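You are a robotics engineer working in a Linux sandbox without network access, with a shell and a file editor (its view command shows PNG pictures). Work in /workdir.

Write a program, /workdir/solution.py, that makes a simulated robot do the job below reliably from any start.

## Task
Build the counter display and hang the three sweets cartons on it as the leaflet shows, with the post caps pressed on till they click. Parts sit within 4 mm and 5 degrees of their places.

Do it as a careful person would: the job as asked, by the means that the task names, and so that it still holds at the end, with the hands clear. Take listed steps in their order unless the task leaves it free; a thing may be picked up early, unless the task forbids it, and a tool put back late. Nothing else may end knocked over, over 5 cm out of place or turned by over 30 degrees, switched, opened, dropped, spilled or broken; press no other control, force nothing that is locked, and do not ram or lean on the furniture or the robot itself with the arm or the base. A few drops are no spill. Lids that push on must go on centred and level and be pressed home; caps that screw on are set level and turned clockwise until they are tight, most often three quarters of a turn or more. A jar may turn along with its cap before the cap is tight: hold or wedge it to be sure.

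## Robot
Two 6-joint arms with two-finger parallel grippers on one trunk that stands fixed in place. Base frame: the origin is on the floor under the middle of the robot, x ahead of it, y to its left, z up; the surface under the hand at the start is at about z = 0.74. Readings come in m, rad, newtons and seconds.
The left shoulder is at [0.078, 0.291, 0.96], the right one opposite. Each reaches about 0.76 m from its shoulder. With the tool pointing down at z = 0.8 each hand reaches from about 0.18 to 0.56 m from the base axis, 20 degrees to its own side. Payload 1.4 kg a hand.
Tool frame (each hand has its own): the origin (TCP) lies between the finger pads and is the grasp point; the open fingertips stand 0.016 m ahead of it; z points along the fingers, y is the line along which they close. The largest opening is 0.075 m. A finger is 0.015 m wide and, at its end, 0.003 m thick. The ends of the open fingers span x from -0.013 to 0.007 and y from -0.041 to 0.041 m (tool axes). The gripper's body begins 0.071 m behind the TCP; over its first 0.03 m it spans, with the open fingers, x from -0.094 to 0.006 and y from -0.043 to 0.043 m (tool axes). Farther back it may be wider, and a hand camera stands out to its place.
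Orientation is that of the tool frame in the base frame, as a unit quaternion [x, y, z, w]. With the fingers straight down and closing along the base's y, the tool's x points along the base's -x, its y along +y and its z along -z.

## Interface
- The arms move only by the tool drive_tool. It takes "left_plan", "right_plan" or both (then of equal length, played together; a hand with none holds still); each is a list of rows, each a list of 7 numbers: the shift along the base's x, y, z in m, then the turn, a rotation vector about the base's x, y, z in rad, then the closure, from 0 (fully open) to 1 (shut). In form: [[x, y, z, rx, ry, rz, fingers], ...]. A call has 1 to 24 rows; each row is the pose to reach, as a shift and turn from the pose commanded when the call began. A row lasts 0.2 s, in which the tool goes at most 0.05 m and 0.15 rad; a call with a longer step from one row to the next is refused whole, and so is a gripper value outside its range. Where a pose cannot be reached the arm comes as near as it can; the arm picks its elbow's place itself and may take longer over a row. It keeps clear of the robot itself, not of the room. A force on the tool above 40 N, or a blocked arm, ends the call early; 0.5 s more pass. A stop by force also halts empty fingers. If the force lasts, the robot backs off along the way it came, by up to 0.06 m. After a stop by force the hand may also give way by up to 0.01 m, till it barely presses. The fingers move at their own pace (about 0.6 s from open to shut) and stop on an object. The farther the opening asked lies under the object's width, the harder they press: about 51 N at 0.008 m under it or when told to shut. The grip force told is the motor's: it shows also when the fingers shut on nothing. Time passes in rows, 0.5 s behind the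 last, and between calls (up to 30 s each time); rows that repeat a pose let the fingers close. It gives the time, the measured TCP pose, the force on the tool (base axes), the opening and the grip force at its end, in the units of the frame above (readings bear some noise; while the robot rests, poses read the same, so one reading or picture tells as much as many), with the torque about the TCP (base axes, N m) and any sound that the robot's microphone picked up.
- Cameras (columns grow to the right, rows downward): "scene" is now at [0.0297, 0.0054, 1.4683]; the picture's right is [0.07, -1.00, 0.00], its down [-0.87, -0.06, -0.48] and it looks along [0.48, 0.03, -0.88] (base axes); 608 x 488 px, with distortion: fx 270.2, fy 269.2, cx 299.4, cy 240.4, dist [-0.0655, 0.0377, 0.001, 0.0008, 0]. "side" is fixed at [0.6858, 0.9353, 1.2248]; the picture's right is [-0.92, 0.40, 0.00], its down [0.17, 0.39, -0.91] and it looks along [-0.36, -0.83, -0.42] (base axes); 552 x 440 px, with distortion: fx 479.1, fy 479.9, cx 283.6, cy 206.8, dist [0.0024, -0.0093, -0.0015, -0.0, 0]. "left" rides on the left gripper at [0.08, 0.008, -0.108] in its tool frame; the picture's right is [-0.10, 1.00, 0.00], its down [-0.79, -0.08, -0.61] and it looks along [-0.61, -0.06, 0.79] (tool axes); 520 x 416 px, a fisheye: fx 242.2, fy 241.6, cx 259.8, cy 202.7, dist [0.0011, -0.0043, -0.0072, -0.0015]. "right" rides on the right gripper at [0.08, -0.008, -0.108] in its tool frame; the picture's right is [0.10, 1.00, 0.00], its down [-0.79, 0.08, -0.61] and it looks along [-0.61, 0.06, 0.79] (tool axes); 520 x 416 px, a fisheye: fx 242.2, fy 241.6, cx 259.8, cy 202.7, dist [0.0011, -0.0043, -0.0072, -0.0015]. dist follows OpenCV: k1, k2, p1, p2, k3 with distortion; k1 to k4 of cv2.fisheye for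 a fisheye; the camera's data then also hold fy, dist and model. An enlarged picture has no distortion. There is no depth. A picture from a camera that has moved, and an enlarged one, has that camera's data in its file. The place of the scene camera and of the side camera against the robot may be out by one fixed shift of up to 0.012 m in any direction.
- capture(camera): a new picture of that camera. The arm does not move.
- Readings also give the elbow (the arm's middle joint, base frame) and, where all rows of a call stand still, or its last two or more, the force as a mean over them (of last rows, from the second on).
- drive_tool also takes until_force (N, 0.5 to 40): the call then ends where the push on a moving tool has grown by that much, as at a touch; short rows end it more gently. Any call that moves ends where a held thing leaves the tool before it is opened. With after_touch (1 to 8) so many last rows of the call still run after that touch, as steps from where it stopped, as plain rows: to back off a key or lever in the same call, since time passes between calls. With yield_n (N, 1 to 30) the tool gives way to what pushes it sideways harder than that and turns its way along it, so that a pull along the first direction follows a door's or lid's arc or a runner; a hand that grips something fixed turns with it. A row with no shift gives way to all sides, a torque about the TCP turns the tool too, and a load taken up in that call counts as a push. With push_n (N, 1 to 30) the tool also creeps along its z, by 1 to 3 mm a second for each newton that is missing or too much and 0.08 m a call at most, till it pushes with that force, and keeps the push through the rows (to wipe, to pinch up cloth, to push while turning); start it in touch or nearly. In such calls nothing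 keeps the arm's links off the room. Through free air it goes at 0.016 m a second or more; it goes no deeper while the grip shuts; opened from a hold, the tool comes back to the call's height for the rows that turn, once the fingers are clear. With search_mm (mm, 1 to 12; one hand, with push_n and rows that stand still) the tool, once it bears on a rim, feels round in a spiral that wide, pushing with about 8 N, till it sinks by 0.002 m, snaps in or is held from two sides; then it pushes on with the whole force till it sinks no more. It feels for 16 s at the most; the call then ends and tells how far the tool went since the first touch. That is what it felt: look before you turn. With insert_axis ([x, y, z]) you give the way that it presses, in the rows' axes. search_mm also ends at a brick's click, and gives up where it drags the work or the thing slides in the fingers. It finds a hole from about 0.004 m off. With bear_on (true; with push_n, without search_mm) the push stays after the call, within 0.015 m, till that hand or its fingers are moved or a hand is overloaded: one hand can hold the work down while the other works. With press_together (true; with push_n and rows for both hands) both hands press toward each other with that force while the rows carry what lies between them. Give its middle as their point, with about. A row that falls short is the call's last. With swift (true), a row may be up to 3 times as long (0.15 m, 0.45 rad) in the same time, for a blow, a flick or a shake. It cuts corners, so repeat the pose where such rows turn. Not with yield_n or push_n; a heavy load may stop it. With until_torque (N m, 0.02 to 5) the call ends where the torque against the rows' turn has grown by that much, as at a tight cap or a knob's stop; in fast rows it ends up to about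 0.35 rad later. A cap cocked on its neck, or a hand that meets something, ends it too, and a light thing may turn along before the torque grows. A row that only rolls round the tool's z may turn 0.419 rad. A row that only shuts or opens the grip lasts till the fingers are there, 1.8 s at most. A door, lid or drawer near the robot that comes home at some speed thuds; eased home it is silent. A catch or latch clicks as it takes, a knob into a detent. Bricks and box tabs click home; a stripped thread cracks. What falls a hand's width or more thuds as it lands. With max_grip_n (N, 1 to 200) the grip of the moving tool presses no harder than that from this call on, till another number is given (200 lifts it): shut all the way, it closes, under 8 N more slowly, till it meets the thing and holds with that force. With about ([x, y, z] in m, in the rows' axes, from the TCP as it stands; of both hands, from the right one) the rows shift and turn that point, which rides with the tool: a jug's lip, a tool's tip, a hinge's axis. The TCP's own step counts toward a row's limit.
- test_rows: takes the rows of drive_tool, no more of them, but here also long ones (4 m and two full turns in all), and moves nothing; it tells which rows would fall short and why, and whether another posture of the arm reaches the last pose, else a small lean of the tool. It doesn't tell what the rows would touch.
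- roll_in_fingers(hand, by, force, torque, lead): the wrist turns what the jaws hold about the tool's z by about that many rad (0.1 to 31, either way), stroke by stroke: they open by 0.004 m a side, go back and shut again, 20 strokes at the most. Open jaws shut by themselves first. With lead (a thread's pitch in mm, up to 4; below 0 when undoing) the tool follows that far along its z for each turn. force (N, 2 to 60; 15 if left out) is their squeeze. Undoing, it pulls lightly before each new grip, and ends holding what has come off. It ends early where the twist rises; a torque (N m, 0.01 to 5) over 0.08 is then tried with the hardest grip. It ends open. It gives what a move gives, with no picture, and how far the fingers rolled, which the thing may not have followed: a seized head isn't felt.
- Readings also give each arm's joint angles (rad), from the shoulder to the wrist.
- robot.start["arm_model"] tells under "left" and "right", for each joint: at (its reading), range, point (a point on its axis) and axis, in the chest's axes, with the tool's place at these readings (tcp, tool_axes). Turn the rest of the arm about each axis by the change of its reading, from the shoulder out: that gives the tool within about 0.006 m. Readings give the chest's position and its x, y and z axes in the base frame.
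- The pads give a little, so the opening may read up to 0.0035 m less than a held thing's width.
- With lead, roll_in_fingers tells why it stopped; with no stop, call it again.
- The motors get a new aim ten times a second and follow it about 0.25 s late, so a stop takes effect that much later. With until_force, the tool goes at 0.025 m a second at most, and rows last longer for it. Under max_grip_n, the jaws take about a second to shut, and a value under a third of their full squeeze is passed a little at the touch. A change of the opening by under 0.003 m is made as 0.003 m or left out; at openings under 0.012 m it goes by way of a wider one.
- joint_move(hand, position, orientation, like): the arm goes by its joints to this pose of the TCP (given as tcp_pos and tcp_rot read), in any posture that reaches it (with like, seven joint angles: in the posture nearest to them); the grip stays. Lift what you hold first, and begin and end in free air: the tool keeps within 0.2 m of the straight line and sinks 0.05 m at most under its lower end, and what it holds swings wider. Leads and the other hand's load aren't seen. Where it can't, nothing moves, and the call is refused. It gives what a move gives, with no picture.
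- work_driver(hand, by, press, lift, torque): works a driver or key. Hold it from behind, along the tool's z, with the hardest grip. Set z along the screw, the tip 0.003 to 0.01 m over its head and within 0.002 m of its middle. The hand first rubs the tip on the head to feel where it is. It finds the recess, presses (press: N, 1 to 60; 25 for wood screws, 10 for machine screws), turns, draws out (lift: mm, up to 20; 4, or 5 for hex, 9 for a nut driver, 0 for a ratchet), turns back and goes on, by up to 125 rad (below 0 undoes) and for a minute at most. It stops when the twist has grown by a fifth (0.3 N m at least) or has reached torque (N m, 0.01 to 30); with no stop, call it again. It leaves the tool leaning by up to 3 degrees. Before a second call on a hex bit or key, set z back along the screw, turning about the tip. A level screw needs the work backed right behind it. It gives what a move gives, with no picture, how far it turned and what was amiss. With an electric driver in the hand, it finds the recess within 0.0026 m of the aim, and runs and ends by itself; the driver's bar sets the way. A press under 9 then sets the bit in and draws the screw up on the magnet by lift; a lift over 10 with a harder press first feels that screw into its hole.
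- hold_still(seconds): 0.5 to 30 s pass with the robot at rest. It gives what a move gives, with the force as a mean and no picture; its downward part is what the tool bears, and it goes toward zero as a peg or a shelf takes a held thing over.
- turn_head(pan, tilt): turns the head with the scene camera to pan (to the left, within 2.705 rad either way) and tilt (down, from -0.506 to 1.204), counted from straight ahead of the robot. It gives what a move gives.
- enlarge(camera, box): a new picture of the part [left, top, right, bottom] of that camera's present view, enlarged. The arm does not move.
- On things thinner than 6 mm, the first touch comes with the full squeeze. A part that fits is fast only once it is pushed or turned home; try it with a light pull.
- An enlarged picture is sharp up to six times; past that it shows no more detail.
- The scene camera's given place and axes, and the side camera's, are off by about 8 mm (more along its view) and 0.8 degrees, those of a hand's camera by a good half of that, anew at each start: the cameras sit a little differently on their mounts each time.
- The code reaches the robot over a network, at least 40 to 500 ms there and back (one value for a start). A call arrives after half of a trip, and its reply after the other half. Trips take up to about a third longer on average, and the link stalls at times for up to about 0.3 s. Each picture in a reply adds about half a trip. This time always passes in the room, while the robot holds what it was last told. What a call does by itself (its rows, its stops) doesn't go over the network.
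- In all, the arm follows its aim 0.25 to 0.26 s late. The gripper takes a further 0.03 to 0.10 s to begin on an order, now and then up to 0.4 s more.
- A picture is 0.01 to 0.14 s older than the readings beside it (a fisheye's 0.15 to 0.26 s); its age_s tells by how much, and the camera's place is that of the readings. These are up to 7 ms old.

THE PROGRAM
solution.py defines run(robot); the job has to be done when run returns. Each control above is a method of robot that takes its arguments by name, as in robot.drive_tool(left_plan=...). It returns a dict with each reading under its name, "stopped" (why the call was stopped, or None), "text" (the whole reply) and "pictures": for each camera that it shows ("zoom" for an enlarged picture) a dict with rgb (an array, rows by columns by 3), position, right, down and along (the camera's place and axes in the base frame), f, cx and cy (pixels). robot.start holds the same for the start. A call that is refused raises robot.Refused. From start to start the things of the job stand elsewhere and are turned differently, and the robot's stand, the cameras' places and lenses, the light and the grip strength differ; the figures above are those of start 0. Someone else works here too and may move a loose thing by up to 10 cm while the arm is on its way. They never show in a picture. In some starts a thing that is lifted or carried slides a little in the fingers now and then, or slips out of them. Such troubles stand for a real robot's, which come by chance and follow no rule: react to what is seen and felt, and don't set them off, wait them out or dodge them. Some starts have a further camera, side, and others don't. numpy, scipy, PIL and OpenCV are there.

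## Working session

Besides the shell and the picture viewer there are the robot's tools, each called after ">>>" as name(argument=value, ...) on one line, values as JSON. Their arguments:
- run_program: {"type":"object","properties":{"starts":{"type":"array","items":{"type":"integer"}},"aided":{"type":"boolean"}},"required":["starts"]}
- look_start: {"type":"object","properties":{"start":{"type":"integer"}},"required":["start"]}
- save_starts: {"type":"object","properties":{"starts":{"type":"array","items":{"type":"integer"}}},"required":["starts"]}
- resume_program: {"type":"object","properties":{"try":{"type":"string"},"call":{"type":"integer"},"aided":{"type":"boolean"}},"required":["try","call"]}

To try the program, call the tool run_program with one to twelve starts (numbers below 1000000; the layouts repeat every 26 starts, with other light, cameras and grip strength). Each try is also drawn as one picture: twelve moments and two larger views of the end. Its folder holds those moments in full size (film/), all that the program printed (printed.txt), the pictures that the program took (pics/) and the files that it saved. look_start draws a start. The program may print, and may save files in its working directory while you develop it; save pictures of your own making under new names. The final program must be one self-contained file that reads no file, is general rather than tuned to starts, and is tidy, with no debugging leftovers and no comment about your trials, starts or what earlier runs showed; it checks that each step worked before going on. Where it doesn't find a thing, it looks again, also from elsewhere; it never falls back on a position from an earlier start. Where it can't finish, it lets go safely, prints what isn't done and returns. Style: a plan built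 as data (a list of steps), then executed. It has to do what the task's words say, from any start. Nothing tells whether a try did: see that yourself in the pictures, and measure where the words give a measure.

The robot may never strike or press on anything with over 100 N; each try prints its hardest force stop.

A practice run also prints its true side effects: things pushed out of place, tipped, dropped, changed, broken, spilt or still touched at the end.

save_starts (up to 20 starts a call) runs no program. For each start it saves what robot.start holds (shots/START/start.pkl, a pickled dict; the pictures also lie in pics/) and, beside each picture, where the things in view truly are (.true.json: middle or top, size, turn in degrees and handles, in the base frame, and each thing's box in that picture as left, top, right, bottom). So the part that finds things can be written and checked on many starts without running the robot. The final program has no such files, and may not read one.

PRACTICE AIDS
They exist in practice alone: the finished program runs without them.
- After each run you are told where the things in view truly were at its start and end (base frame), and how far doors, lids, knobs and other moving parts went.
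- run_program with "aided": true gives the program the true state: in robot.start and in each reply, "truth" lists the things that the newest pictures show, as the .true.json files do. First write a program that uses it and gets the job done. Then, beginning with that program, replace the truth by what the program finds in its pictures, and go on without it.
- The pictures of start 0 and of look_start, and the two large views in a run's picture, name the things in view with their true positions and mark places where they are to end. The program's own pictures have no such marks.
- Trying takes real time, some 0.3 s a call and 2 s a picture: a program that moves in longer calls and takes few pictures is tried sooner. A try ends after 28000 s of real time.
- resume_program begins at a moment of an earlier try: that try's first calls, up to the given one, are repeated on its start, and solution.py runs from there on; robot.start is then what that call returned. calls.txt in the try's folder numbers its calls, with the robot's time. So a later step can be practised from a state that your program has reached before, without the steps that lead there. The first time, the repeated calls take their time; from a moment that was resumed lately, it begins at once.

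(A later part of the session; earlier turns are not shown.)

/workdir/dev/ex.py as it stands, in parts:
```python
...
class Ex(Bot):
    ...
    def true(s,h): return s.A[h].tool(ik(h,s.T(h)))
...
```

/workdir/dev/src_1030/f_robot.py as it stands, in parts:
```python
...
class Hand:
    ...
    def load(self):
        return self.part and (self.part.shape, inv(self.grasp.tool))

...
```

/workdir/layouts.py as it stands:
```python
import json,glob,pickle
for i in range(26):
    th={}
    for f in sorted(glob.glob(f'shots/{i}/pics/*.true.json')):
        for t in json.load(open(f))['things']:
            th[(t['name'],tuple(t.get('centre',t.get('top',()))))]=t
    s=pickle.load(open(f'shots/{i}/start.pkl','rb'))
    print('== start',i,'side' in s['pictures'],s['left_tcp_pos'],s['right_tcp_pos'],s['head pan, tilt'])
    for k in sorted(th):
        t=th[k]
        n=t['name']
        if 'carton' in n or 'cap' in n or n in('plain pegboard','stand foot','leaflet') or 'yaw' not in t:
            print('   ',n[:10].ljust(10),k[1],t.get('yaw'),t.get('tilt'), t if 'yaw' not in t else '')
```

```bash
cd /workdir; sed -n 420,720p src/c_planning.py; cat dev/tracing.py dev/main_dev.py dev/main_resume.py dev/sum.sh dev/tr.sh
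```

```text
            if not len(i):
                break
            q = arm.solve(place @ grasps.tool[i, None] @ pose(np.array([0, 0.25, 0.5, 1])[:, None] * shift))
            slack = np.where(np.abs(np.diff(q, axis=1)).max((1, 2)) < 0.7, arm.slack(q).min(1), -1)
            i, q = i[slack > LEAST_SLACK], q[slack > LEAST_SLACK, 1:]
            if not len(i):
                continue
            clear = arm.gap(q.reshape(-1, 6), np.repeat(opening(grasps.width[i]), 3), np.concatenate([planes, own])).reshape(-1, 3)
            new = np.where((clear.min(1) > 0) & (clear[:, 2] > 4 * MM), 0.1 * k + 4 * MM / np.maximum(clear[:, 2], MM), np.inf)
            i, new = i[new < cost[i]], new[new < cost[i]]
            cost[i], back[i] = new, shift
        return cost, back

    def at_seats(self, part, seats, grasps, without):
        """For each grasp the cost at the best of the seats, and that seat's index."""
        costs = np.array([self.reach(part, seat, grasps, without)[0] + seat.cost for seat in seats])
        return costs.min(0), costs.argmin(0)

    def pickups(self, part, without=()):
        """The grasps with which a part can be taken from where it is. Odd ones are sought where the usual ones are few."""
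        def possible(grasps):
            return grasps.plus(self.reach(part, replace(part.seat, pose=part.pose), grasps, without)[0])

        found = possible(self.grasps[part.kind])
        if len(found) < 8 and part.seat.name == "table":
            grasps = random_grasps(part.kind, self.lots(), 120000)
            grasps = grasps[np.isfinite(self.hopes(part.pose[None], grasps, LEAST_SLACK, TABLE_Z * MM)[0])]
            grasps = grasps[hand_gap(part.pose @ grasps.tool, opening(grasps.width), MAT.planes) > 0]
            found = found.also(possible(fitting(part.kind, grasps[:3000])))
        return found

    def enders(self, part, goal, without=()):
        """The grasps with which a part can be brought into the goal seat."""
        grasps = self.grasps[part.kind]
        return grasps.plus(self.at_seats(part, variants(part.kind, goal), grasps, without)[0])

    def built(self, kinds=("post", "hook", *RACKS)):
        """The world as it will be when the parts of these kinds are in the display, with no loose things."""
        later = copy.copy(self)
        later.parts = [p for p in self.parts if p.kind not in (*kinds, *SET_DOWN)]
        later.parts += [Part(kind, kind, seat.pose, seat) for kind in kinds for seat in SEAT_LIST if seat.name.startswith(TAKES[kind][-1])]
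        return later

    def hardship(self, part):
        """How hard a part is to pick up: the mean cost of the few best grasps."""
        return np.sort(np.r_[self.pickups(part).cost, [9] * 6])[:6].mean()

    def asides(self, part, goal):
        """Legs that bring a loose part to where it is out of the way and can still be had once the display stands."""
        later, rng = self.built(), self.lots()
        seats, starts, ends = self.spare_seats(part, rng), self.pickups(part).some(80, rng), later.enders(part, goal).some(120, rng)
        lanes = [(LANE, at(y=y)) for y in (-80, 80)] + [(LANE, p.pose) for p in self.parts if p.seat and p.seat.name.startswith("rail")]
        room = np.array([gap(part.shape, poses_of(seats), planes_of([lane])) for lane in lanes])
        extra = [s.cost for s in seats] + 2 * (1 - room / FAR).clip(0, 1.5).sum(0)
        hope = extra + sum((self.hopes(poses_of(seats), g) + g.cost).min(1, initial=np.inf) for g in (starts, ends))
        legs = []
        for k in hopeful(hope, 80):
            before = starts.cost + self.reach(part, seats[k], starts)[0]
            cost = before.min() + extra[k]
            if np.isfinite(cost) and np.isfinite(cost := cost + (ends.cost + later.reach(part, seats[k], ends)[0]).min()):
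                legs.append(Leg(cost, starts[before.argmin()], seats[k], final=True))
            if len(legs) == 8:
                break
        return sorted(legs, key=lambda leg: leg.cost)

    def riddance(self, part, grasp):
        """The best way to be rid of a held part: into a spare seat, or else onto the mat as flat as the hand can lay it."""
        tilts = rot(X, np.array([0, 15, -15, 30, -30]) * DEG)[:, None] @ rot(Y, np.arange(-60, 61, 15) * DEG)
        faces = pose(R=tilts.reshape(-1, 3, 3) @ DOWN @ grasp.tool[:3, :3].T) @ pose(-part.shape.centre)
        faces[:, 2, 3] -= np.minimum(lowest([(part.shape, faces)]), lowest(hand_bodies(faces @ grasp.tool, opening(grasp.width))) - MM)
        faces = faces[np.argsort(apply(faces, part.shape.centre)[:, 2])]
        for seats in (self.spare_seats(part, self.rng), *[self.free_spots(part, faces[:n], self.rng) for n in (3, 12, 45)]):
            for k in hopeful(self.hopes(poses_of(seats), grasp[None])[:, 0] + [s.cost for s in seats], 60):
                if np.isfinite(self.reach(part, seats[k], grasp[None])[0][0]):
                    return Leg(0, grasp, seats[k])

    def route(self, part, starts, goal, without=()):
        """The first leg of the cheapest way to bring a part, held with one of the starts, into the goal seat."""
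        if not len(starts):
            return None
        seats = variants(part.kind, goal)
        cost, which = self.at_seats(part, seats, starts, without)
        cost[(starts.skew > 16 * DEG) & bool(goal.mates)] = np.inf
        i = (starts.cost + cost).argmin()
        best = Leg(starts.cost[i] + cost[i], starts[i], seats[which[i]], final=True)
        if best.cost > starts.cost.min() + REGRASP + 1 and len(ends := self.enders(part, goal, without)):
            for draw, between in enumerate((0, 300, 500)):
                best = Router(self, part, without, starts, ends, between, self.lots(draw)).first_leg(best)
                if np.isfinite(best.cost):
                    break
        return best if np.isfinite(best.cost) else None

    def spare_seats(self, part, rng):
        """Free places where the part can be put down for a while."""
        if part.kind not in SET_DOWN:
            return [v for s in self.free_seats(part) if not s.name.startswith("grooves") for v in variants(part.kind, s)[:2]]
        first, *others = SET_DOWN[part.kind]
        return self.free_spots(part, np.array([first] + [face @ same for face in others for same in SAME[part.kind]]), rng)

    def free_seats(self, part):
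        """The seats for parts of this kind that are complete and hold no other part."""
        return [s for s in SEAT_LIST if s.name.startswith(TAKES[part.kind]) and self.in_seat(s.name) in (None, part)
                and len(self.mates(s)) == len(s.mates)]

    def free_spots(self, part, faces, rng, n=2500):
        """Clear places on the mat for the part, lying as one of the faces say; the first is preferred."""
        face = rng.integers(len(faces), size=n) * (rng.random(n) < 0.6)
        spots = rng.uniform([MAT_X[0] + 40, MAT_Y[0] + 30, 0], [MAT_X[1] - 40, MAT_Y[1] - 30, 0], (n, 3)) * MM
        T = pose(spots, rot(Z, rng.uniform(0, 2 * np.pi, n))) @ faces[face]
        planes = planes_of(self.bodies([part]))
        beside = planes[(planes @ np.array([0, 0, -0.02, 1])).max(1) > 0.021]
        free = gap(part.shape, T, beside) > 0.018
        return [resting(t, 0.5 * (f > 0)) for t, f in zip(T[free], face[free])]

    def hopes(self, places, grasps, slack=2 * LEAST_SLACK, floor=0.0):
        """A quick guess at the cost of each grasp at each of the part's poses, from the joints' limits and the floor alone."""
        cost = np.full((len(places), len(grasps)), np.inf)
        for hand, arm in enumerate(self.arms):
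            g = np.flatnonzero(grasps.hand == hand)
            T = places[:, None] @ grasps.tool[g]
            room = arm.slack(arm.solve(T))
            p, k = np.nonzero(room > slack)
            above = lowest(hand_bodies(T[p, k], opening(grasps.width[g[k]]))) > floor
            cost[p, g[k]] = np.where(above, 0.1 / room[p, k], np.inf)
        return cost

    def meeting(self, part, place, mine, other, without=()):
        """Cost and back-off shift for one hand of a handover while the other holds the part at place."""
        arm, second = self.arms[mine.hand], self.arms[other.hand]
        planes = planes_of(self.bodies([part, *without]) + second.bodies(second.solve(place @ other.tool), opening(other.width)))
        clear = arm.gap(arm.solve(place @ mine.tool)[None], opening(mine.width), planes)[0]
        cost, back = self.back_off(arm, part.shape, place, mine[None], planes)
        return (cost + self.misgiving(place, mine[None]))[0] + (0.008 / clear if clear > 0.006 else np.inf), back[0]


class Router:
    """Seeks the cheapest chain of set-downs and handovers from one of the start grasps to one of the end grasps.

    Each link has a guessed cost at first, and is checked in full only once it lies on the best chain.
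    """

    def __init__(self, world, part, without, starts, ends, between, rng):
        self.world, self.part, self.without = world, part, without
        starts, ends, usual = starts.some(80, rng), ends.some(120, rng), world.grasps[part.kind]
        self.grasps = grasps = starts.also(usual[rng.permutation(len(usual))[:between]]).also(ends)
        self.is_start, self.is_end = np.arange(len(grasps)) < len(starts), np.arange(len(grasps)) >= len(grasps) - len(ends)
        self.seats = world.spare_seats(part, rng)
        self.at_seat = world.hopes(poses_of(self.seats), grasps)
        self.passing = np.full((len(grasps), len(grasps)), np.inf)
        self.seat_checked, self.meetings = np.zeros(len(self.seats), bool), {}
        if between or part.kind not in SET_DOWN:
            middles = apply(inv(world.kit), rng.uniform([0.25, -0.15, 0.93], [0.42, 0.2, 1.12], (1500, 3)))
            places = pose(middles, Rotation.random(len(middles), rng).as_matrix()) @ pose(-part.shape.centre)
            self.places = places[gap(part.shape, places, planes_of(world.bodies([part, *without]))) >= 0.03]
            self.in_air = world.hopes(self.places, grasps) + (part.kind in SET_DOWN)
            for a in np.flatnonzero(~self.is_end):
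                b = np.flatnonzero(~self.is_start & (grasps.hand != grasps.hand[a]))
                b = b[hand_gap(grasps.tool[b], opening(grasps.width[b]), planes_of(hand_bodies(grasps.tool[a], opening(grasps.width[a])))) > 0.008]
                there = self.in_air[np.isfinite(self.in_air[:, a])]
                self.passing[a, b] = (there[:, a, None] + there[:, b]).min(0, initial=np.inf)

    def best_chain(self, distrust):
        """The cheapest chain's cost and its links (grasp, seat or None, next grasp); unchecked links cost distrust more."""
        at_seat = self.at_seat + distrust / 2 * ~self.seat_checked[:, None]
        passing = self.passing + distrust
        for a, b in self.meetings:
            passing[a, b] = self.passing[a, b]
        to_go = np.where(self.is_end, 0, np.inf)
        while True:
            taking = np.where(self.is_start, np.inf, REGRASP + self.grasps.cost + to_go)
            by_seat = at_seat + ((at_seat + taking).min(1) + [s.cost for s in self.seats])[:, None]
            by_air = passing + taking
            shorter = np.minimum(by_seat.min(0, initial=np.inf), by_air.min(1))
            if not (shorter < to_go).any():
                break
            to_go = np.minimum(to_go, shorter)
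        total = np.where(self.is_start, self.grasps.cost + to_go, np.inf)
        links, a = [], total.argmin()
        while np.isfinite(total.min()) and not self.is_end[a]:
            seat = None if by_air[a].min() == to_go[a] else by_seat[:, a].argmin()
            links.append((a, seat, (by_air[a] if seat is None else at_seat[seat] + taking).argmin()))
            a = links[-1][2]
        return total.min(), links

    def check(self, a, seat, b):
        """Puts a link's true cost in place of the guess. Grasps that disappoint are trusted less elsewhere."""
        world, grasps = self.world, self.grasps
        if seat is not None:
            g = np.isfinite(self.at_seat[seat])
            self.at_seat[seat, g] = world.reach(self.part, self.seats[seat], grasps[g], self.without)[0]
            self.seat_checked[seat] = True
            self.at_seat[np.ix_(~self.seat_checked, g & np.isinf(self.at_seat[seat]))] += 0.05
            return
        hope = self.in_air[:, a] + self.in_air[:, b]
        for k in hopeful(hope, 3):
            cost = hope[k] + sum(world.meeting(self.part, self.places[k], grasps[i], grasps[j], self.without)[0] for i, j in ((a, b), (b, a)))
            if np.isfinite(cost):
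                break
        else:
            self.passing[a] += 0.1
            self.passing[:, b] += 0.1
        self.passing[a, b], self.meetings[a, b] = cost, Seat("air", self.places[k], ())

    def first_leg(self, rival):
        """The first leg of the best chain that holds up, or the rival leg if there is no cheaper one."""
        for distrust in np.r_[0.5 + 0.04 * np.arange(150), 1e3]:
            cost, links = self.best_chain(distrust)
            if cost >= min(rival.cost, 1e3):
                break
            unchecked = [(a, seat, b) for a, seat, b in links if not ((a, b) in self.meetings if seat is None else self.seat_checked[seat])]
            if not unchecked:
                a, seat, b = links[0]
                return Leg(cost, self.grasps[a], *((self.meetings[a, b], self.grasps[b]) if seat is None else (self.seats[seat],)))
            self.check(*unchecked[0])
        return rival


# ---------------------------------------------------------------- finding ways

LEVER = np.array([0.5, 0.5, 0.4, 0.3, 0.25, 0.15])     # about how far the arm's parts move for a radian of each joint


class Wayfinder:
    """Finds postures between which an arm can move straight, by growing a tree of ways from either end."""

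    def __init__(self, arm, rng, ends, clearance):
        self.arm, self.rng, self.ends, self.clearance = arm, rng, np.array(ends), clearance
        self.end_gaps = clearance(self.ends)
        self.slack = min(arm.slack(self.ends).min() - 0.01, 0.1)
        self.room = FAR / 2

    def advance(self, a, b, partly=False):
        """The share of each straight way from a to b that is free, or 0 unless partly. Near the ends, less room will do."""
        count = (norm((b - a) * LEVER, axis=1) / 0.012).astype(int) + 1
        owner = np.repeat(np.arange(len(b)), count)
        steps = np.arange(len(owner)) - np.repeat(np.cumsum(count) - count, count)
        q = b[owner] - (1 - (steps + 1) / count[owner])[:, None] * (b - a)[owner]
        needed = (self.end_gaps - 0.002 + 0.06 * norm((q[:, None] - self.ends) * LEVER, axis=2)).min(1).clip(None, self.room)
        free = count.copy()
        for batch in (steps % 9 == 5, (steps % 3 == 2) & (steps % 9 != 5), steps % 3 != 2):
            k = np.flatnonzero(batch & (steps < free[owner]))
            k = k[self.clearance(q[k]) < needed[k]]
            np.minimum.at(free, owner[k], steps[k] * partly)
        return free / count

    def aims(self, tree, n=14):
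        """Random postures: some a little back, up or aside from the tree's tips, some round the straight way."""
        rng, tips = self.rng, np.array([tree[k][-1] for k in self.rng.integers(len(tree), size=n)])
        T, moves = self.arm.frames(tips)[-1], rng.normal(size=(n, 6)) * sigmas(50, 10) * rng.random((n, 1))
        moves[:, :3] += rng.uniform(-0.08, 0.16, (n, 1)).clip(0) * T[:, 2, :3] - rng.uniform(-0.08, 0.16, (n, 1)).clip(0) * Z
        wide = self.ends[0] + rng.uniform(-0.2, 1.2, (n, 1)) * np.diff(self.ends, axis=0) + rng.normal(size=(n, 6)) * rng.uniform(0.05, 0.7, (n, 1))
        aims = np.vstack([self.arm.solve(T @ twist(moves)), wide])
        return aims[self.arm.slack(aims) > self.slack]

    def grow(self, tree, aims, most):
        """Lengthens the ways of a tree toward the aims. Gives those that got there, by the aim's index."""
        tips = np.array([way[-1] for way in tree])
        distance = norm((aims[:, None] - tips) * LEVER, axis=2)
        nearest, far = distance.argmin(1), distance.min(1) + 1e-9
        a, limit = tips[nearest], np.minimum(1, most / far)
        share = limit * self.advance(a, a + limit[:, None] * (aims - a), partly=True)
        ways = [tree[k] + [q] for k, q in zip(nearest, a + share[:, None] * (aims - a))]
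        tree += [way for way, gained in zip(ways, share * far) if gained > 0.012]
        return {k: ways[k] for k in np.flatnonzero(share == 1)}

    def shortened(self, way):
        """The way with its corners cut, and in the opposite direction."""
        points = np.vstack([np.linspace(a, b, int(norm((b - a) * LEVER) / 0.06) + 2)[1:] for a, b in zip(way, way[1:])])
        short = [way[0]]
        while len(points):
            farthest_first = np.array_split(np.arange(len(points))[::-1], len(points) // 5 + 1)
            k = next((k for some in farthest_first for k in some[self.advance(short[-1], points[some]) == 1]), 0)
            short, points = short + [points[k]], points[k + 1:]
        return short[::-1]

    def find(self):
        trees = [[self.ends[0]]], [[self.ends[1]]]
        for k, room in enumerate(np.linspace(0.027, 0.004, 40)):
            self.room = min(room, FAR / 2)
            if self.advance(self.ends[0], self.ends[1:])[0] == 1:
                return self.ends
            tree, other = trees[k % 2], trees[1 - k % 2]
            old = len(tree)
            self.grow(tree, self.aims(tree), 0.25)
            fresh = tree[old:] or tree[:1]
            ways = [fresh[i] + way[-2::-1] for i, way in self.grow(other, np.array([way[-1] for way in fresh]), np.inf).items()]
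            if ways:
                way = min(ways, key=lambda way: norm(np.diff(way, axis=0) * LEVER, axis=1).sum())
                return self.shortened(self.shortened(way[::-1] if k % 2 else way))
        return None
import sys,os,time,pickle,copy
from draw import *
NAMES={'post':'grooved post','plain':'plain pegboard','notched':'notched pegboard','sign':'header sign','hook':'display hook','cap':'post cap','carton':'sweets carton','foot':'stand foot'}
class Trace:
    def __init__(s): s.n=0;s.k=0;s.t0=time.time();s.truth=[];s.K=None;s.f=None;s.t=0
    def say(s,*a):
        if s.f is None: s.f=open('trace.txt','a',buffering=1)
        print('[%d %.0f/%.0f]'%(s.n,s.t,time.time()-s.t0),*a,file=s.f)
    def call(s,rig,control,args,reply):
        s.n+=1;s.t=reply.get('time_s',s.t)
        with open('replies.pkl','ab') as f: pickle.dump((s.n,control,args,{k:v for k,v in reply.items() if k!='pictures'},{c:{k:v for k,v in d.items() if k!='rgb'} for c,d in reply.get('pictures',{}).items()}),f)
        if reply.get('truth'):
            s.truth=reply['truth']
            if s.K is None:
                c=[t['centre'] for t in s.truth if t['name']=='plain pegboard']
                if c: s.K=pose([c[0][0]+.03,c[0][1]-.315,.749])
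        if control=='drive_tool':
            h='left' if 'left_plan' in args else 'right';o={k:v for k,v in args.items() if 'plan' not in k}
            snd=[l for l in reply['text'].split('\n') if 'sound' in l.lower() or 'heard' in l.lower()]
            snd+=[l[:150] for l in reply['text'].split('\n') if 'out of reach' in l]
            if o or reply['stopped'] or snd: s.say('   drive',h,len(args[h+'_plan']),o,'F',reply[h+'_force'],'w',reply[h+'_width'],reply[h+'_finger_force'],reply['stopped'] or '',*snd)
    def drove(s,hand,postures,options):
        s.last=step_between(hand.arm.frames(postures[-1])[-1],hand.arm.frames(hand.joints)[-1])
        s.say('      miss',hand.name[0],len(postures),(s.last[:3]*1000).round(1).tolist(),(s.last[3:]/DEG).round(1).tolist(),'dq',((hand.joints-postures[-1])/DEG).round(2).tolist())
    def err(s,part):
        if s.K is None or part.pose is None: return ''
        c=apply(part.pose,part.shape.centre+([0,0,0] if part.kind!='foot' else [0,0,-.0016]))
        ts=[t for t in s.truth if NAMES[part.kind] in t['name'] and 'tilt' in t]
        if not ts: return ''
        t=min(ts,key=lambda t:norm(apply(inv(s.K),t['centre'])-c))
        yaw=(np.arctan2(part.pose[1,1],part.pose[0,1])/DEG-t['yaw']+90)%180-90
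        return 'ERR%s yaw%.0f tilt %.0f/%d'%((1000*(c-apply(inv(s.K),t['centre']))).round(1).tolist(),yaw,np.arccos(part.pose[2,2].clip(-1,1))/DEG,t['tilt'])
    def look(s,rig,hand,pics,cameras,shapes,poses,found,fit,doubts,quality):
        s.k+=1;sd=np.sqrt(np.diag(np.linalg.inv(fit.information)))
        u=np.array([1e3]*3+[57.3]*3);f=lambda v:'['+' '.join('%.1f'%a for a in v*u)+']'
        out='look%03d %s m%.2f/%d cam%s'%(s.k,hand.name[0],fit.match.mean() if len(fit.match) else 0,len(fit.match),f(fit.x[:6]))
        for k,p in enumerate(doubts): out+=' | %s q%.2f d%s %s'%(p.kind,quality[p],f(fit.x[12+6*k:18+6*k]),s.err(p))
        s.say(out);os.makedirs('looks',exist_ok=True)
        tile([overlay(p,c,shapes,found,1,range(len(doubts)),text='%d'%s.k) for p,c in zip(pics,cameras)],len(pics),'looks/%03d.jpg'%s.k)
        light=[]
        for p in pics: q=copy.copy(p);q.smooth=None;light.append(q)
        pickle.dump(dict(pics=light,cameras=cameras,poses=poses,found=found,kinds=[p.kind for p in doubts],doubts=list(doubts.values()),hand=hand.index,read=hand.read,tool=hand.tool,width=hand.reading('width'),
            world=[(p.kind,p.pose,p.seat and p.seat.name,p.colour) for p in rig.world.parts],truth=s.truth,K=s.K,mat=rig.mat,mount=hand.calibration.mount,joints=[h.joints for h in rig.hands],bases=[h.arm.base for h in rig.hands],kit=rig.world.kit),open('looks/%03d.pkl'%s.k,'wb'))
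    def found(s,job,part,score=None,views=()):
        import e_finding
        s.say('found',part.name,None if part.pose is None else (1000*apply(part.pose,part.shape.centre)).round().tolist(),s.err(part),' '.join('v%.2f m%.2f(t%.0f)'%(d[2],d[1],np.arccos(d[4][2,2].clip(-1,1))/DEG) for d in sorted(e_finding.DEBUG,key=lambda d:-d[0]*d[1])[:3]))
        best=sorted(e_finding.DEBUG,key=lambda d:-d[0]*d[1])[:1]
        for d in best:
            os.makedirs('looks',exist_ok=True);s.k+=1
            tile([overlay(v.pic,v.camera,[part.shape],[d[4]],1,[0],text='%d'%s.k) for v in d[5]],len(d[5]),'looks/%03d.jpg'%s.k)
        e_finding.DEBUG.clear()
    def leg(s,job,part,leg):
        if leg is None: return s.say('leg',part.name,None)
        g=leg.grasp;s.say('leg',part.name,'%.1f'%leg.cost,HANDS[g.hand],'at',(1000*g.tool[:3,3]).round().tolist(),'z',g.tool[:3,2].round(2).tolist(),'w%.0f'%(g.width*1000),'->',leg.seat.name,(1000*leg.seat.pose[:3,3]).round().tolist())
    def save(s,job,name):
        robot=job.rig.robot;job.rig.robot=None;reply=job.rig.reply;job.rig.reply=None
        pickle.dump((job,s.K,s.n),open('state_%s.pkl'%name,'wb'));job.rig.robot=robot;job.rig.reply=reply;s.say('STATE',name,'call',s.n)
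    def load(s,robot,path):
        job,s.K,s.n=pickle.load(open(path,'rb'));job.rig.robot=robot;job.rig.reply=robot.start;return job
TRACE=Trace()
import sys; sys.path[:0]=['/workdir/src','/workdir/dev']
from g_job import *
import sys; sys.path[:0]=['/workdir/src','/workdir/dev']
from g_job import *
def run(robot):
    path,last=open('/workdir/dev/resume.txt').read().split()
    job=TRACE.load(robot,'/workdir/runs/'+path);Eyes.survey=lambda self:None
    job.world.failures=getattr(job.world,"failures",[]);job.plan=PLAN[:int(last)];job.execute();job.leave()
#!/bin/bash
# sum.sh GLOB : compact summary of runs
for d in /workdir/runs/$1; do s=${d##*start}; echo "== ${d##*/} layout $((s%26)) last: $(tail -1 $d/trace.txt | cut -d']' -f1)] $(grep -v Setback $d/printed.txt | tr '\n' ' ' | cut -c1-200)"
grep -h "probe\|leg \|entered\|TROUBLE\|gone\|rub end\|seek\|blocker\|out of reach\|stopped in\| None  " $d/trace.txt | sed 's/^\[\([0-9]*\) [^]]*\] */\1 /' | awk '
$2=="leg"{s=$0; sub(/.*-> /,"",s); sub(/ \[.*/,"",s); k=$3">"s; if(k!=last) printf " | %s %s",$1,k; last=k; next}
$2=="probe"{if($3<6||bad){printf " %s",$3; bad=($3<6)}; next} $2=="entered"{if($3>3.5) printf " E%s",$3; next}
$2=="drive"{ if($0~/out of reach/) printf " <%s REACH>",$1; else printf " <%s STOP>",$1; next}
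{printf " <%s>",substr($0,1,80); last=""} END{print ""}'; done
#!/bin/bash
# tr.sh RUN FROM TO : trace lines between call numbers
awk -v a=$2 -v b=$3 '{n=substr($1,2)+0} n>=a&&n<=b' /workdir/runs/$1/trace.txt | sed 's/stopped in row/STOP/; s/ (\(left\|right\) hand): the force on the tool changed.*//; s/ dq .*//; s/  */ /g; s/\/[0-9]*\]/]/; s/, /,/g' | cut -c1-${4:-190}
```

```bash
cd /workdir; cat dev/st.py dev/crop.py dev/capset.py dev/t16.py; grep -n "def hook_pinches" -A8 dev/src_1030/c_planning.py; sed -n 1,200p dev/bench2.py
```

```text
import sys,pickle,time;sys.path[:0]=['/workdir/src','/workdir/dev']
from g_job import *
np.set_printoptions(precision=3,suppress=True,linewidth=160)
def state(run,k):
    job=pickle.load(open('/workdir/runs/%s/state_%s.pkl'%(run,k),'rb'))[0]
    if not hasattr(job.world,'failures'): job.world.failures=[]
    job.world.seed=getattr(job.world,'seed',0)
    return job
import glob,json
def replies(run):
    with open('/workdir/runs/%s/replies.pkl'%run,'rb') as f:
        while True:
            try: yield pickle.load(f)
            except EOFError: return
def pics(run,lo,hi):
    """{call: (camera, Picture)}"""
    want={n:p for n,c,a,r,p in replies(run) if p and lo<=n<=hi};out={}
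    files=[(f,json.load(open(f))) for f in sorted(glob.glob('/workdir/runs/%s/pics/*.json'%run)) if 'true' not in f]
    for n,p in want.items():
        (cam,d),=p.items()
        m=[f for f,j in files if f.endswith(cam+'.json') and abs(j['f']-d['f'])<.2 and abs(j['cx']-d['cx'])<.2 and np.allclose(j['position'],d['position'],atol=2e-4) and abs(j['age_s']-d['age_s'])<.002]
        if m: out[n]=cam,Picture(dict(d,rgb=cv2.imread(m[0][:-4]+'png')[...,::-1].copy()))
    return out
# crop.py kind gamma RUN:look[:pic] ... -> /tmp/a.png : crops round the true place of the nearest such part
from st import *
import tracing
kind,gamma=sys.argv[1],float(sys.argv[2]);out=[];N=200
for a in sys.argv[3:]:
    run,k,*i=a.split(':');d=pickle.load(open(glob.glob('/workdir/runs/%s/looks/%03d.pkl'%(run,int(k)))[0],'rb'))
    cs=[apply(inv(d['K']),t['centre']) for t in d['truth'] if tracing.NAMES[kind] in t['name']]
    c=min(cs,key=lambda c:norm(c-d['tool'][:3,3]))
    for j in map(int,i) if i else range(1,len(d['pics'])):
        p,cam=d['pics'][j],d['cameras'][j];uv=p.project(apply(inv(cam),c[None]))[0];h=1.25*SHAPES[kind].radius*p.focal[0]/norm(c-cam[:3,3]);s=N/2/h
        im=cv2.warpAffine(p.rgb[...,::-1],np.array([[s,0,N/2-uv[0]*s],[0,s,N/2-uv[1]*s]]),(N,N),flags=cv2.INTER_AREA)
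        im=(255*(im/255)**gamma).astype(np.uint8);cv2.putText(im,'%s:%s:%d'%(run[-3:],k,j),(2,12),0,.4,(0,255,255));out.append(im)
out+=[out[0]*0]*(-len(out)%5)
cv2.imwrite('/tmp/a.png',np.vstack([np.hstack(out[i:i+5]) for i in range(0,len(out),5)]))
# all saved looks that were followed by a 'found' of a loose part
from t12 import *
import re
from draw import *
def cases(pattern,kind):
    for run in sorted(glob.glob('/workdir/runs/'+pattern)):
        L=open(run+'/trace.txt').read().split('\n')
        for a,b in zip(L,L[1:]):
            m=re.search(r'look(\d+) ',a)
            if m and '|' not in a and 'found' in b and kind in b.split('[')[1] and a.split()[0]==b.split()[0]:
                d=load(run+'/looks/%s.pkl'%m.group(1))
                if len(d['pics'])>1: d['name']=run.split('/')[-1].replace('_start','/')+':'+m.group(1);yield d
def setup(d,kind):
    w=World.__new__(World);w.place(d['kit'])
    for a,b in zip(w.arms,d['bases']): a.base=b
    w.parts=[Part(k,k,T,s and (SEATS.get(s) or resting(T)),c) for k,T,s,c in d['world']]
    arms=[b for i,a in enumerate(w.arms) for b in a.bodies(d['joints'][i],d['width'] if i==d['hand'] else OPEN)]
    V=[View(p,c,arms,d['mat']['scene' if c[2,3]>.65 and p.told[2,3]>1.4 else HANDS[d['hand']]]) for p,c in zip(d['pics'],d['cameras'])]
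    v=V[1];ray=v.pic.rays([v.pic.size/2])[0]@v.camera[:3,:3].T
    part=min([p for p in w.loose() if p.kind==kind],key=lambda p:norm(np.cross(p.middle-v.eye,ray)))
    ts=[t for t in d['truth'] if tracing.NAMES[kind] in t['name'] and 'tilt' in t]
    t=min(ts,key=lambda t:norm(apply(inv(d['K']),t['centre'])-part.middle)) if ts else None
    return w,V,part,t
if __name__=='__main__':
    ims=[]
    for d in cases(sys.argv[1],'cap'):
        if d['name'].split('/')[1] not in sys.argv[2:]: continue
        w,V,part,t=setup(d,'cap');row=[]
        for v in V[1:]:
            pr,vote=v.patch(part,part.middle,1.7*part.shape.radius,w.standing([part]))
            u=v.pic.project(apply(inv(v.camera),part.middle));r=1.7*part.shape.radius*v.pic.focal[0]/norm(v.eye-part.middle)
            crop=cv2.resize(cv2.getRectSubPix(v.pic.rgb,(int(2*r),int(2*r)),tuple(map(float,u))),(170,170))
            crop=(255*(crop/255)**.6).astype(np.uint8)
            row+=[crop,cv2.resize(np.repeat(((vote+1)*127)[...,None],3,2).astype(np.uint8),(170,170),interpolation=0)]
        im=np.hstack((row+[np.zeros((170,170,3),np.uint8)]*4)[:4]).copy();cv2.putText(im,d['name'],(2,12),0,.45,(255,255,0));ims.append(im)
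    if len(ims)%2: ims.append(ims[0]*0)
    cv2.imwrite('/tmp/a.png',np.vstack([np.hstack(ims[i:i+2]) for i in range(0,len(ims),2)])[...,::-1])
from t12 import *
new=SHAPES['hook'];old=copy.copy(new);old.edges,old.radii=new.edges[:-8],new.radii[:-8]
R=[]
for f in sorted(glob.glob('/workdir/runs/01[79]*/looks/*.pkl')):
    d=pickle.load(open(f,'rb'))
    if d['kinds'][:1]!=['hook'] or d['width']>.006: continue
    d=load(f);row=[]
    for sh in (old,new):
        SHAPES['hook']=sh;T,q=refit(d);c=apply(T,sh.centre)
        ts=[t for t in d['truth'] if 'hook' in t['name'] and 'tilt' in t]
        t=min(ts,key=lambda t:norm(apply(inv(d['K']),t['centre'])-c))
        row.append(np.r_[1000*(c-apply(inv(d['K']),t['centre'])),np.arccos(T[2,2].clip(-1,1))/DEG-t['tilt'],q,t['tilt']])
    if row[0][5]<12 and norm(row[0][:3])<9: R.append(row)
R=np.array(R);print(len(R))
for j in range(2): print(R[:,j,:5].mean(0).round(2),R[:,j,:4].std(0).round(2),np.percentile(np.abs(R[:,j,3]),[50,90,97]).round(1))
60:def hook_pinches():
61-    """By the peg, best at a slant from which the hand's camera still sees the hook's plate, or by the top."""
62-    by_peg = [p for x in (-22, -29, -36) for p in pinches((x, 0, -30.5), Y, 4, 50, -(x + 22) / 30, depth=7, step=5)]
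63-    return [(T, width, force, cost + 3 * ramp(T[0, 2], 0.68, 0.45)) for T, width, force, cost in by_peg] + pinches((0, 0, -5), X, 13.4, 50, 0.3, step=10)
64-
65-
66-PINCHES = {
67-    "post": lambda: [p for z in range(25, 230, 20) for axis, width in ((Y, 24), (X, 20))
68-                     for p in pinches((0, 0, z), axis, width, 50, abs(z - 125) / 100, depth=5)],
# whole job logic with a perfect fake robot
from bench1 import loose_of,layout,kit_of
import sys,time
from g_job import *
import g_job,f_robot,tracing
log=[]
class Quiet:
    def __getattr__(s,k): return lambda *a,**kw:None
    def say(s,*a):
        if a[0] in('behind','blocker','TROUBLE'): log.append('<%s>'%' '.join(map(str,a)))
    def leg(s,h,part,leg):
        if leg is not None and h.holder(part) and (not leg.final or leg.cost>4): log.append('%s:%s>%s(%.0f)'%(part.name.split()[0],HANDS[leg.grasp.hand][0],leg.seat.name,leg.cost))
g_job.print=lambda *a:None
g_job.TRACE=f_robot.TRACE=Quiet()
class FCal:
    def __init__(s,arm): s.arm=arm
    def true_joints(s,r): return r
    def read_joints(s,r): return r
    def tool(s,r): return s.arm.frames(r)[-1]
class FHand(Hand):
    read=None
    def __init__(s,rig,i):
        s.rig,s.index,s.name,s.arm=rig,i,HANDS[i],rig.world.arms[i];s.calibration=FCal(s.arm);s.local=np.eye(4);s.read=s.aim=PARKED;s.closure=0;s.part=s.grasp=None;s.w=None
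    def reading(s,w): return s.w if s.closure==1 else (1-s.closure)*OPEN
    def drive(s,postures,**o):
        s.read=s.aim=postures[-1];s.rig.rows+=len(postures)+2.5*(1+len(postures)//24)
        if s.part: s.part.pose=s.tool@inv(s.grasp.tool)
    def press(s,T,f): s.rig.clicks+=1
    def fingers(s,c,**o): s.closure=c
    def take(s,part,g): s.w=float(g.width);return Hand.take(s,part,g)
class FRig:
    def __init__(s,K):
        s.world=World(K);s.world.parts=[Part(n,k,SEATS[t].pose,SEATS[t],c) for n,k,c,t in PACKED];s.hands=[FHand(s,0),FHand(s,1)];s.clicks=0;s.rows=0
    def look(s,h,doubts=(),spots=(),unsure=()): s.rows+=8;return {p:1 for p in doubts},[]
g_job.Rig=FRig
for m in ('survey','glance','recognise'): setattr(Eyes,m,lambda *a:None)
Job.inspect=lambda s:[h.park() for h in s.hands]
_find=Wayfinder.find
def find(s):
    t=time.time();r=_find(s)
    if s.room<.0199 or time.time()-t>4: log.append('<path %.0fs room %.0f n%s>'%(time.time()-t,s.room*1e3,r is not None and len(r)))
    return r
Wayfinder.find=find
def make(i):
    tr=layout(i);K=kit_of(tr);job=Job(K,PLAN);w=job.world;w.parts=w.parts[:9]+loose_of(tr,K)
    for p in w.parts[9:]: p.name=p.name.replace('post ','')
    return job
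if __name__=='__main__':
    for i in map(int,sys.argv[1:]):
        log.clear();t=time.time();job=make(i);job.execute();K=job.world.kit
        print(i,'(%.3f %.2f)'%tuple(K[:2,3]),'%.0fs rows %.0fs'%(time.time()-t,job.rig.rows*.2),*log,'UNDONE %s'%job.undone()[0].goal if job.undone() else '',flush=True)
```

```bash
cd /workdir; cat dev/t12.py | head -40; grep -n "cap" runs/019_start137/trace.txt | grep "look\|found" | sed 's/cam\[[^]]*\]//; s/\/[0-9]*\]/]/' | cut -c1-130 | head -24; cat dev/ed.py
```

```text
# refit saved looks (first doubted part only) with variants; compare with truth
from st import *
import d_vision,tracing
CROWDED=d_vision.crowded
def load(f):
    d=pickle.load(open(f,'rb'))
    for p in d['pics']: p.smooth=cv2.GaussianBlur(np.sqrt(p.rgb.astype(np.float32)+4),(0,0),.7)
    return d
def refit(d):
    kind=d['kinds'][0];shape=SHAPES[kind];T0=d['poses'][0]
    others=[(SHAPES[k].bare(),T) for k,T,s,c in d['world'] if T is not None and norm(T-d['found'][0])>1e-6]+hand_bodies(d['tool'],d['width'])
    others=[(s.bare(),T) for s,T in others]
    C=pose(shape.centre);T0=d['found'][0]
    place=lambda x:(d['cameras'],np.array([T0@C@twist(x)@inv(C)]+[T for s,T in others]))
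    fit=fit_edges(d['pics'],[shape]+[s for s,T in others],place,d['doubts'][0])
    return place(fit.x)[1][0],fit.quality(0)
def err(d,T):
    kind=d['kinds'][0];c=apply(T,SHAPES[kind].centre)
    ts=[t for t in d['truth'] if tracing.NAMES[kind] in t['name'] and 'tilt' in t]
    if not ts: return None
    t=min(ts,key=lambda t:norm(apply(inv(d['K']),t['centre'])-c))
    if t['tilt']>8: return None
    yaw=(np.arctan2(T[1,1],T[0,1])/DEG-t['yaw']+45)%90-45
    return np.r_[1000*(c-apply(inv(d['K']),t['centre'])),yaw]
if __name__=='__main__':
    R=collections.defaultdict(list)
    for f in sorted(glob.glob('/workdir/runs/017*/looks/*.pkl'))[int(sys.argv[1])::int(sys.argv[2])]:
        d=load(f)
        if not d['kinds'] or err(d,d['found'][0]) is None: continue
        row=[]
        for e in (lambda s,*a:np.zeros(len(s),bool),CROWDED):
            d_vision.crowded=e;T,q=refit(d);row.append(np.r_[err(d,T),q])
        R[d['kinds'][0]].append(row)
    for k,v in R.items():
        v=np.array(v);v=v[(np.abs(v[:,:,:3]).max((1,2))<8)];print(k,len(v))
        for j in range(2): print('   ',np.sqrt((v[:,j,:4]**2).mean(0)).round(2),np.percentile(np.abs(v[:,j,3]),90).round(1),v[:,j,4].mean().round(2))
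4:[11 6] found cap [64.0, -276.0, 8.0] ERR[0.5, -0.2, -0.4] yaw0 tilt 0/0 v0.84 m0.59(t0) v0.83 m0.63(t3) v0.83 m0.63(t4)
5:[11 6] found cap None  v0.35 m0.26(t94) v0.34 m0.26(t94) v0.21 m0.24(t90)
27:[29 51] found cap [65.0, -276.0, 8.0] ERR[0.5, -0.1, -0.4] yaw0 tilt 0/0 v0.88 m0.65(t0) v0.88 m0.65(t0) v0.89 m0.67(t3)
28:[29 51] found cap [-220.0, 294.0, 4.0] ERR[7.5, 0.2, 0.5] yaw1 tilt 90/90 v0.45 m0.43(t90) v0.45 m0.43(t90) v0.45 m0.43(t90)
284:[305 424] found cap [-221.0, 294.0, 4.0] ERR[7.4, 0.1, 0.7] yaw1 tilt 90/90 v0.37 m0.54(t90) v0.37 m0.54(t90) v0.46 m0.56(t90)
292:[314 436] look062 l m0.57/165  | cap q0.46 d[-2.9 -0.3 -2.6 -0.5 7.1 -0.8] ERR[1.5, -0.5, -1.3] yaw-1 tilt 82/91
295:[317 441] look063 l m0.55/187  | cap q0.56 d[-4.2 0.4 1.4 0.5 9.9 -0.3] ERR[6.8, 0.3, 3.2] yaw-2 tilt 9/172 | post q0.69 d[-0.
299:[322 444] look064 l m0.53/238  | cap q0.62 d[-2.8 -0.3 -0.3 -0.1 0.7 -0.1] ERR[10.5, 1.0, 1.8] yaw-1 tilt 0/163 | post q0.51 d
310:[331 460] look065 l m0.53/240  | cap q0.58 d[7.4 0.3 1.1 0.1 -1.4 -0.0] ERR[2.6, 0.2, 2.5] yaw-1 tilt 1/163 | post q0.53 d[-0.
312:[334 461] look066 l m0.52/233  | cap q0.58 d[-4.6 0.1 -0.7 -0.2 0.8 0.1] ERR[7.2, 0.3, 1.6] yaw-1 tilt 1/164 | post q0.52 d[0.
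322:[342 476] look067 l m0.54/240  | cap q0.64 d[-4.0 -0.3 -0.3 0.1 0.9 -0.3] ERR[10.7, 1.1, 1.5] yaw-1 tilt 1/163 | post q0.53 d[
332:[350 490] look068 l m0.51/252  | cap q0.57 d[-1.1 -0.0 -0.2 -0.1 0.3 -0.4] ERR[12.1, 0.8, 1.3] yaw-2 tilt 0/162 | post q0.51 d
343:[359 505] look069 l m0.51/253  | cap q0.57 d[-0.4 0.1 0.0 0.0 0.1 -0.1] ERR[12.6, 0.7, 0.9] yaw-2 tilt 0/162 | post q0.49 d[-0
352:[366 519] look070 l m0.50/255  | cap q0.54 d[-0.6 0.1 -0.0 0.0 0.2 -0.3] ERR[13.3, 0.2, 0.6] yaw-3 tilt 0/162 | post q0.52 d[0
363:[375 534] look071 l m0.52/264  | cap q0.54 d[-1.4 -0.4 -0.1 -0.1 0.3 -0.0] ERR[14.6, 1.1, 1.1] yaw-2 tilt 0/161 | post q0.54 d
374:[384 550] look072 l m0.49/239  | cap q0.54 d[-2.0 0.6 -9.5 0.2 -5.2 -0.4] ERR[16.6, 1.1, -8.3] yaw-3 tilt 5/161 | post q0.48 d
377:[388 552] look073 l m0.53/235  | cap q0.54 d[3.8 -0.0 9.3 -0.2 4.8 0.1] ERR[13.6, 1.1, 2.0] yaw-3 tilt 5/167 | post q0.56 d[0.
379:[391 554] look074 l m0.52/260  | cap q0.57 d[0.7 -0.1 0.1 0.0 -0.0 -0.0] ERR[13.4, 1.0, 1.5] yaw-3 tilt 0/162 | post q0.52 d[-
391:[400 569] look075 l m0.51/261  | cap q0.56 d[-2.3 -0.4 -0.3 -0.0 0.5 -0.1] ERR[14.9, 2.1, 1.4] yaw-3 tilt 0/161 | post q0.53 d
401:[408 583] look076 l m0.50/264  | cap q0.50 d[1.6 0.4 0.3 -0.1 -0.3 -0.2] ERR[13.3, 0.9, 1.0] yaw-3 tilt 1/161 | post q0.54 d[0
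410:[415 596] look077 l m0.49/251  | cap q0.53 d[-1.3 0.3 -9.4 0.3 -5.2 -0.2] ERR[15.2, 1.5, -8.6] yaw-3 tilt 6/161 | post q0.48 d
413:[419 599] look078 l m0.53/228  | cap q0.59 d[0.6 -0.6 9.1 -0.3 5.4 0.1] ERR[14.8, 1.2, 2.1] yaw-3 tilt 5/167 | post q0.54 d[-0
416:[423 602] look079 l m0.49/250  | cap q0.50 d[-3.8 0.3 -9.6 0.2 -5.3 -0.2] ERR[19.0, 0.9, -9.2] yaw-3 tilt 6/161 | post q0.51 d
426:[431 610] look080 l m0.47/223  | cap q0.22 d[0.9 2.6 3.0 -0.8 1.3 -0.8] ERR[39.3, -46.8, 247.8] yaw66 tilt 0/154
def sub(path,old,new,count=1):
    path='/workdir/src/'+path if '/' not in path else path
    s=open(path).read();assert s.count(old)>=1,(path,old);open(path,'w').write(s.replace(old,new,count))
```

```bash
cd /workdir/dev; python3 crop.py cap 0.45 019_start137:61 019_start137:62 019_start137:63 019_start137:70 2>&1 | tail -3; grep -l "tilt 9./9\|tilt 8./9" ../runs/01[4-9]*/trace.txt; python3 layouts.py 2>/dev/null | head -0; python3 - <<'E'
import json
for i in (6,7):
    d=json.load(open('/workdir/shots/%d/pics/000_scene.true.json'%i))
    for t in (d if isinstance(d,list) else d['things']):
        if 'cap' in t['name']: print(i,t)
E
```

```text
    run,k,*i=a.split(':');d=pickle.load(open(glob.glob('/workdir/runs/%s/looks/%03d.pkl'%(run,int(k)))[0],'rb'))
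                                             ~~~~~~~~~~~~~~~~~~~~~~~~~~~~~~~~~~~~~~~~~~~~~~~~~~~~~~~~~^^^
IndexError: list index out of range
../runs/014_start39/trace.txt
../runs/015_start39/trace.txt
../runs/015_start54/trace.txt
../runs/017_start106/trace.txt
../runs/017_start118/trace.txt
../runs/017_start121/trace.txt
../runs/017_start123/trace.txt
../runs/019_start132/trace.txt
../runs/019_start133/trace.txt
../runs/019_start137/trace.txt
../runs/019_start144/trace.txt
../runs/019_start147/trace.txt
../runs/019_start149/trace.txt
6 {'name': 'post cap', 'centre': [0.213, -0.083, 0.757], 'size': [0.029, 0.025, 0.015], 'yaw': -140.0, 'tilt': 0, 'foot_top_z': [0.749, 0.764], 'box': [335, 298, 349, 312]}
6 {'name': 'post cap', 'centre': [0.581, -0.02, 0.752], 'size': [0.029, 0.025, 0.015], 'yaw': -79.0, 'tilt': 90, 'foot_top_z': [0.74, 0.765], 'box': [325, 193, 334, 200]}
7 {'name': 'post cap', 'centre': [0.187, 0.374, 0.752], 'size': [0.029, 0.025, 0.015], 'yaw': 87.0, 'tilt': 90, 'foot_top_z': [0.74, 0.765], 'box': [148, 305, 164, 311]}
7 {'name': 'post cap', 'centre': [0.479, -0.196, 0.757], 'size': [0.029, 0.025, 0.015], 'yaw': -37.0, 'tilt': 0, 'foot_top_z': [0.749, 0.764], 'box': [393, 223, 408, 238]}
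```

View /tmp/a.png

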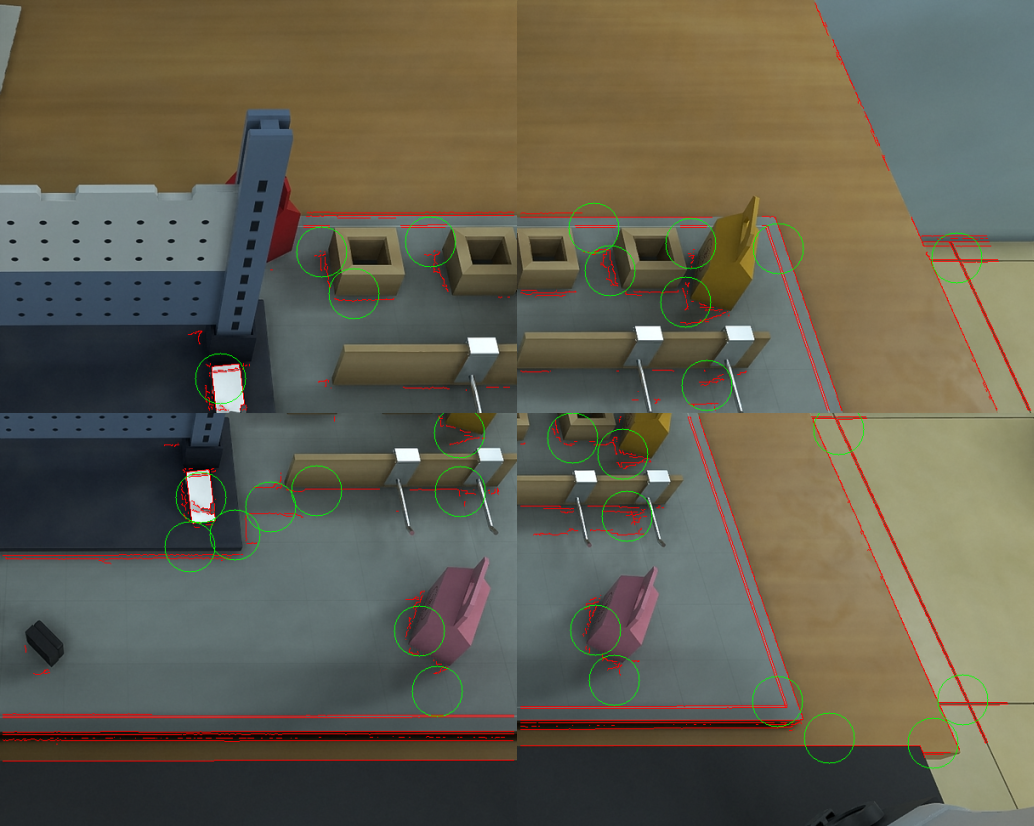

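```bash
cd /workdir/dev; python3 crop.py cap 0.45 019_start137:60 019_start137:62 019_start137:63 019_start137:70 019_start137:76 2>&1 | tail -3; grep -h "look0.. . .*cap q" ../runs/019_start144/trace.txt | cut -c1-30 | tr '\n' ' '
```

```text
[41 90/124] look021 r m0.64/19 
```

View /tmp/a.png

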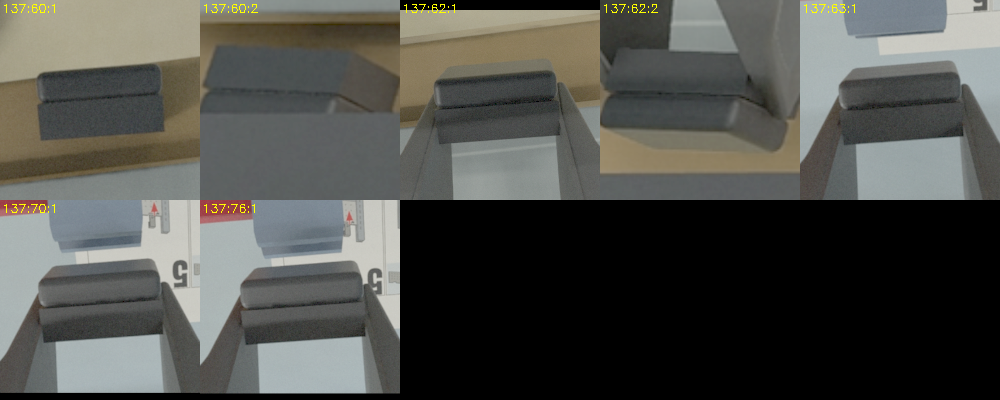

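```bash
cd /workdir/dev; grep "cap" ../runs/019_start137/trace.txt | grep "look\|found" | sed 's/cam\[[^]]*\]//; s/\/[0-9]*\]/]/; s/d\[[^]]*\]//; s/| post.*//' | cut -c1-110 | tail -n +25 | awk 'NR%3==1' | head -14; ls ../runs/019_start137/looks/*.pkl | tail -n +58 | xargs -n1 basename | tr '\n' ' ' | sed 's/.pkl//g'
```

```text
[433 610] look081 l m0.49/248  | cap q0.35  ERR[38.0, -40.8, 261.3] yaw66 tilt 6/154
[451 622] found cap [-15.0, 166.0, 24.0] ERR[0.1, -2.0, 12.2] yaw9 tilt 90/154 v0.22 m0.25(t1) v0.09 m0.20(t0)
[467 655] look089 l m0.46/425  | cap q0.39  ERR[-0.6, 0.2, -0.3] yaw0 tilt 10/157
[482 674] found cap [-92.0, 187.0, 9.0] ERR[-0.2, -0.1, 1.1] yaw0 tilt 8/180 v0.93 m0.60(t8) v0.93 m0.56(t180)
[499 694] look097 l m0.58/386  | cap q0.41  ERR[0.5, -1.9, -0.1] yaw2 tilt 2/180
[520 729] look100 l m0.53/483  | cap q0.49  ERR[7.9, 0.3, -3.1] yaw1 tilt 0/177 
[542 744] found cap [-82.0, 124.0, 8.0] ERR[3.0, 1.4, -0.4] yaw89 tilt 0/0 v0.28 m0.30(t2) v0.88 m0.49(t0) v0.
[556 766] look108 l m0.50/379  | cap q0.48  ERR[-0.0, -0.3, 0.2] yaw-4 tilt 4/2
[572 783] look111 l m0.64/392  | cap q0.68  ERR[0.6, 0.5, -0.3] yaw1 tilt 1/0
[598 817] look115 r m0.64/377  | cap q0.68  ERR[-0.7, 0.2, 0.7] yaw1 tilt 2/0
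[615 845] look120 r m0.57/230  | cap q0.75  ERR[0.2, -1.3, 1.4] yaw-1 tilt 0/0
[633 866] look123 r m0.56/545  | cap q0.76  ERR[1.1, -0.0, -0.3] yaw-0 tilt 1/0
[738 1024] found cap [27.0, 121.0, 260.0] ERR[2.7, 0.8, -0.3] yaw0 tilt 1/0 v0.79 m0.60(t1)
069 070 071 072 073 074 075 076 077 078 079 080 081 082 083 085 087 089 090 091 092 094 096 097 098 099 100 101 102 104 106 108 109 110 111 112 113 115 116 118 120 121 122 123 124 125 127 128 130 132 133 134 135 137 138 139 140 142 143 144 
```

```bash
cd /workdir/dev; python3 crop.py cap 0.45 019_start137:87 019_start137:89 019_start137:92 019_start137:94 019_start137:97 019_start137:100 019_start137:106 019_start137:108 019_start137:111 019_start137:115 2>&1 | tail -3
```

```text
(no output)
```

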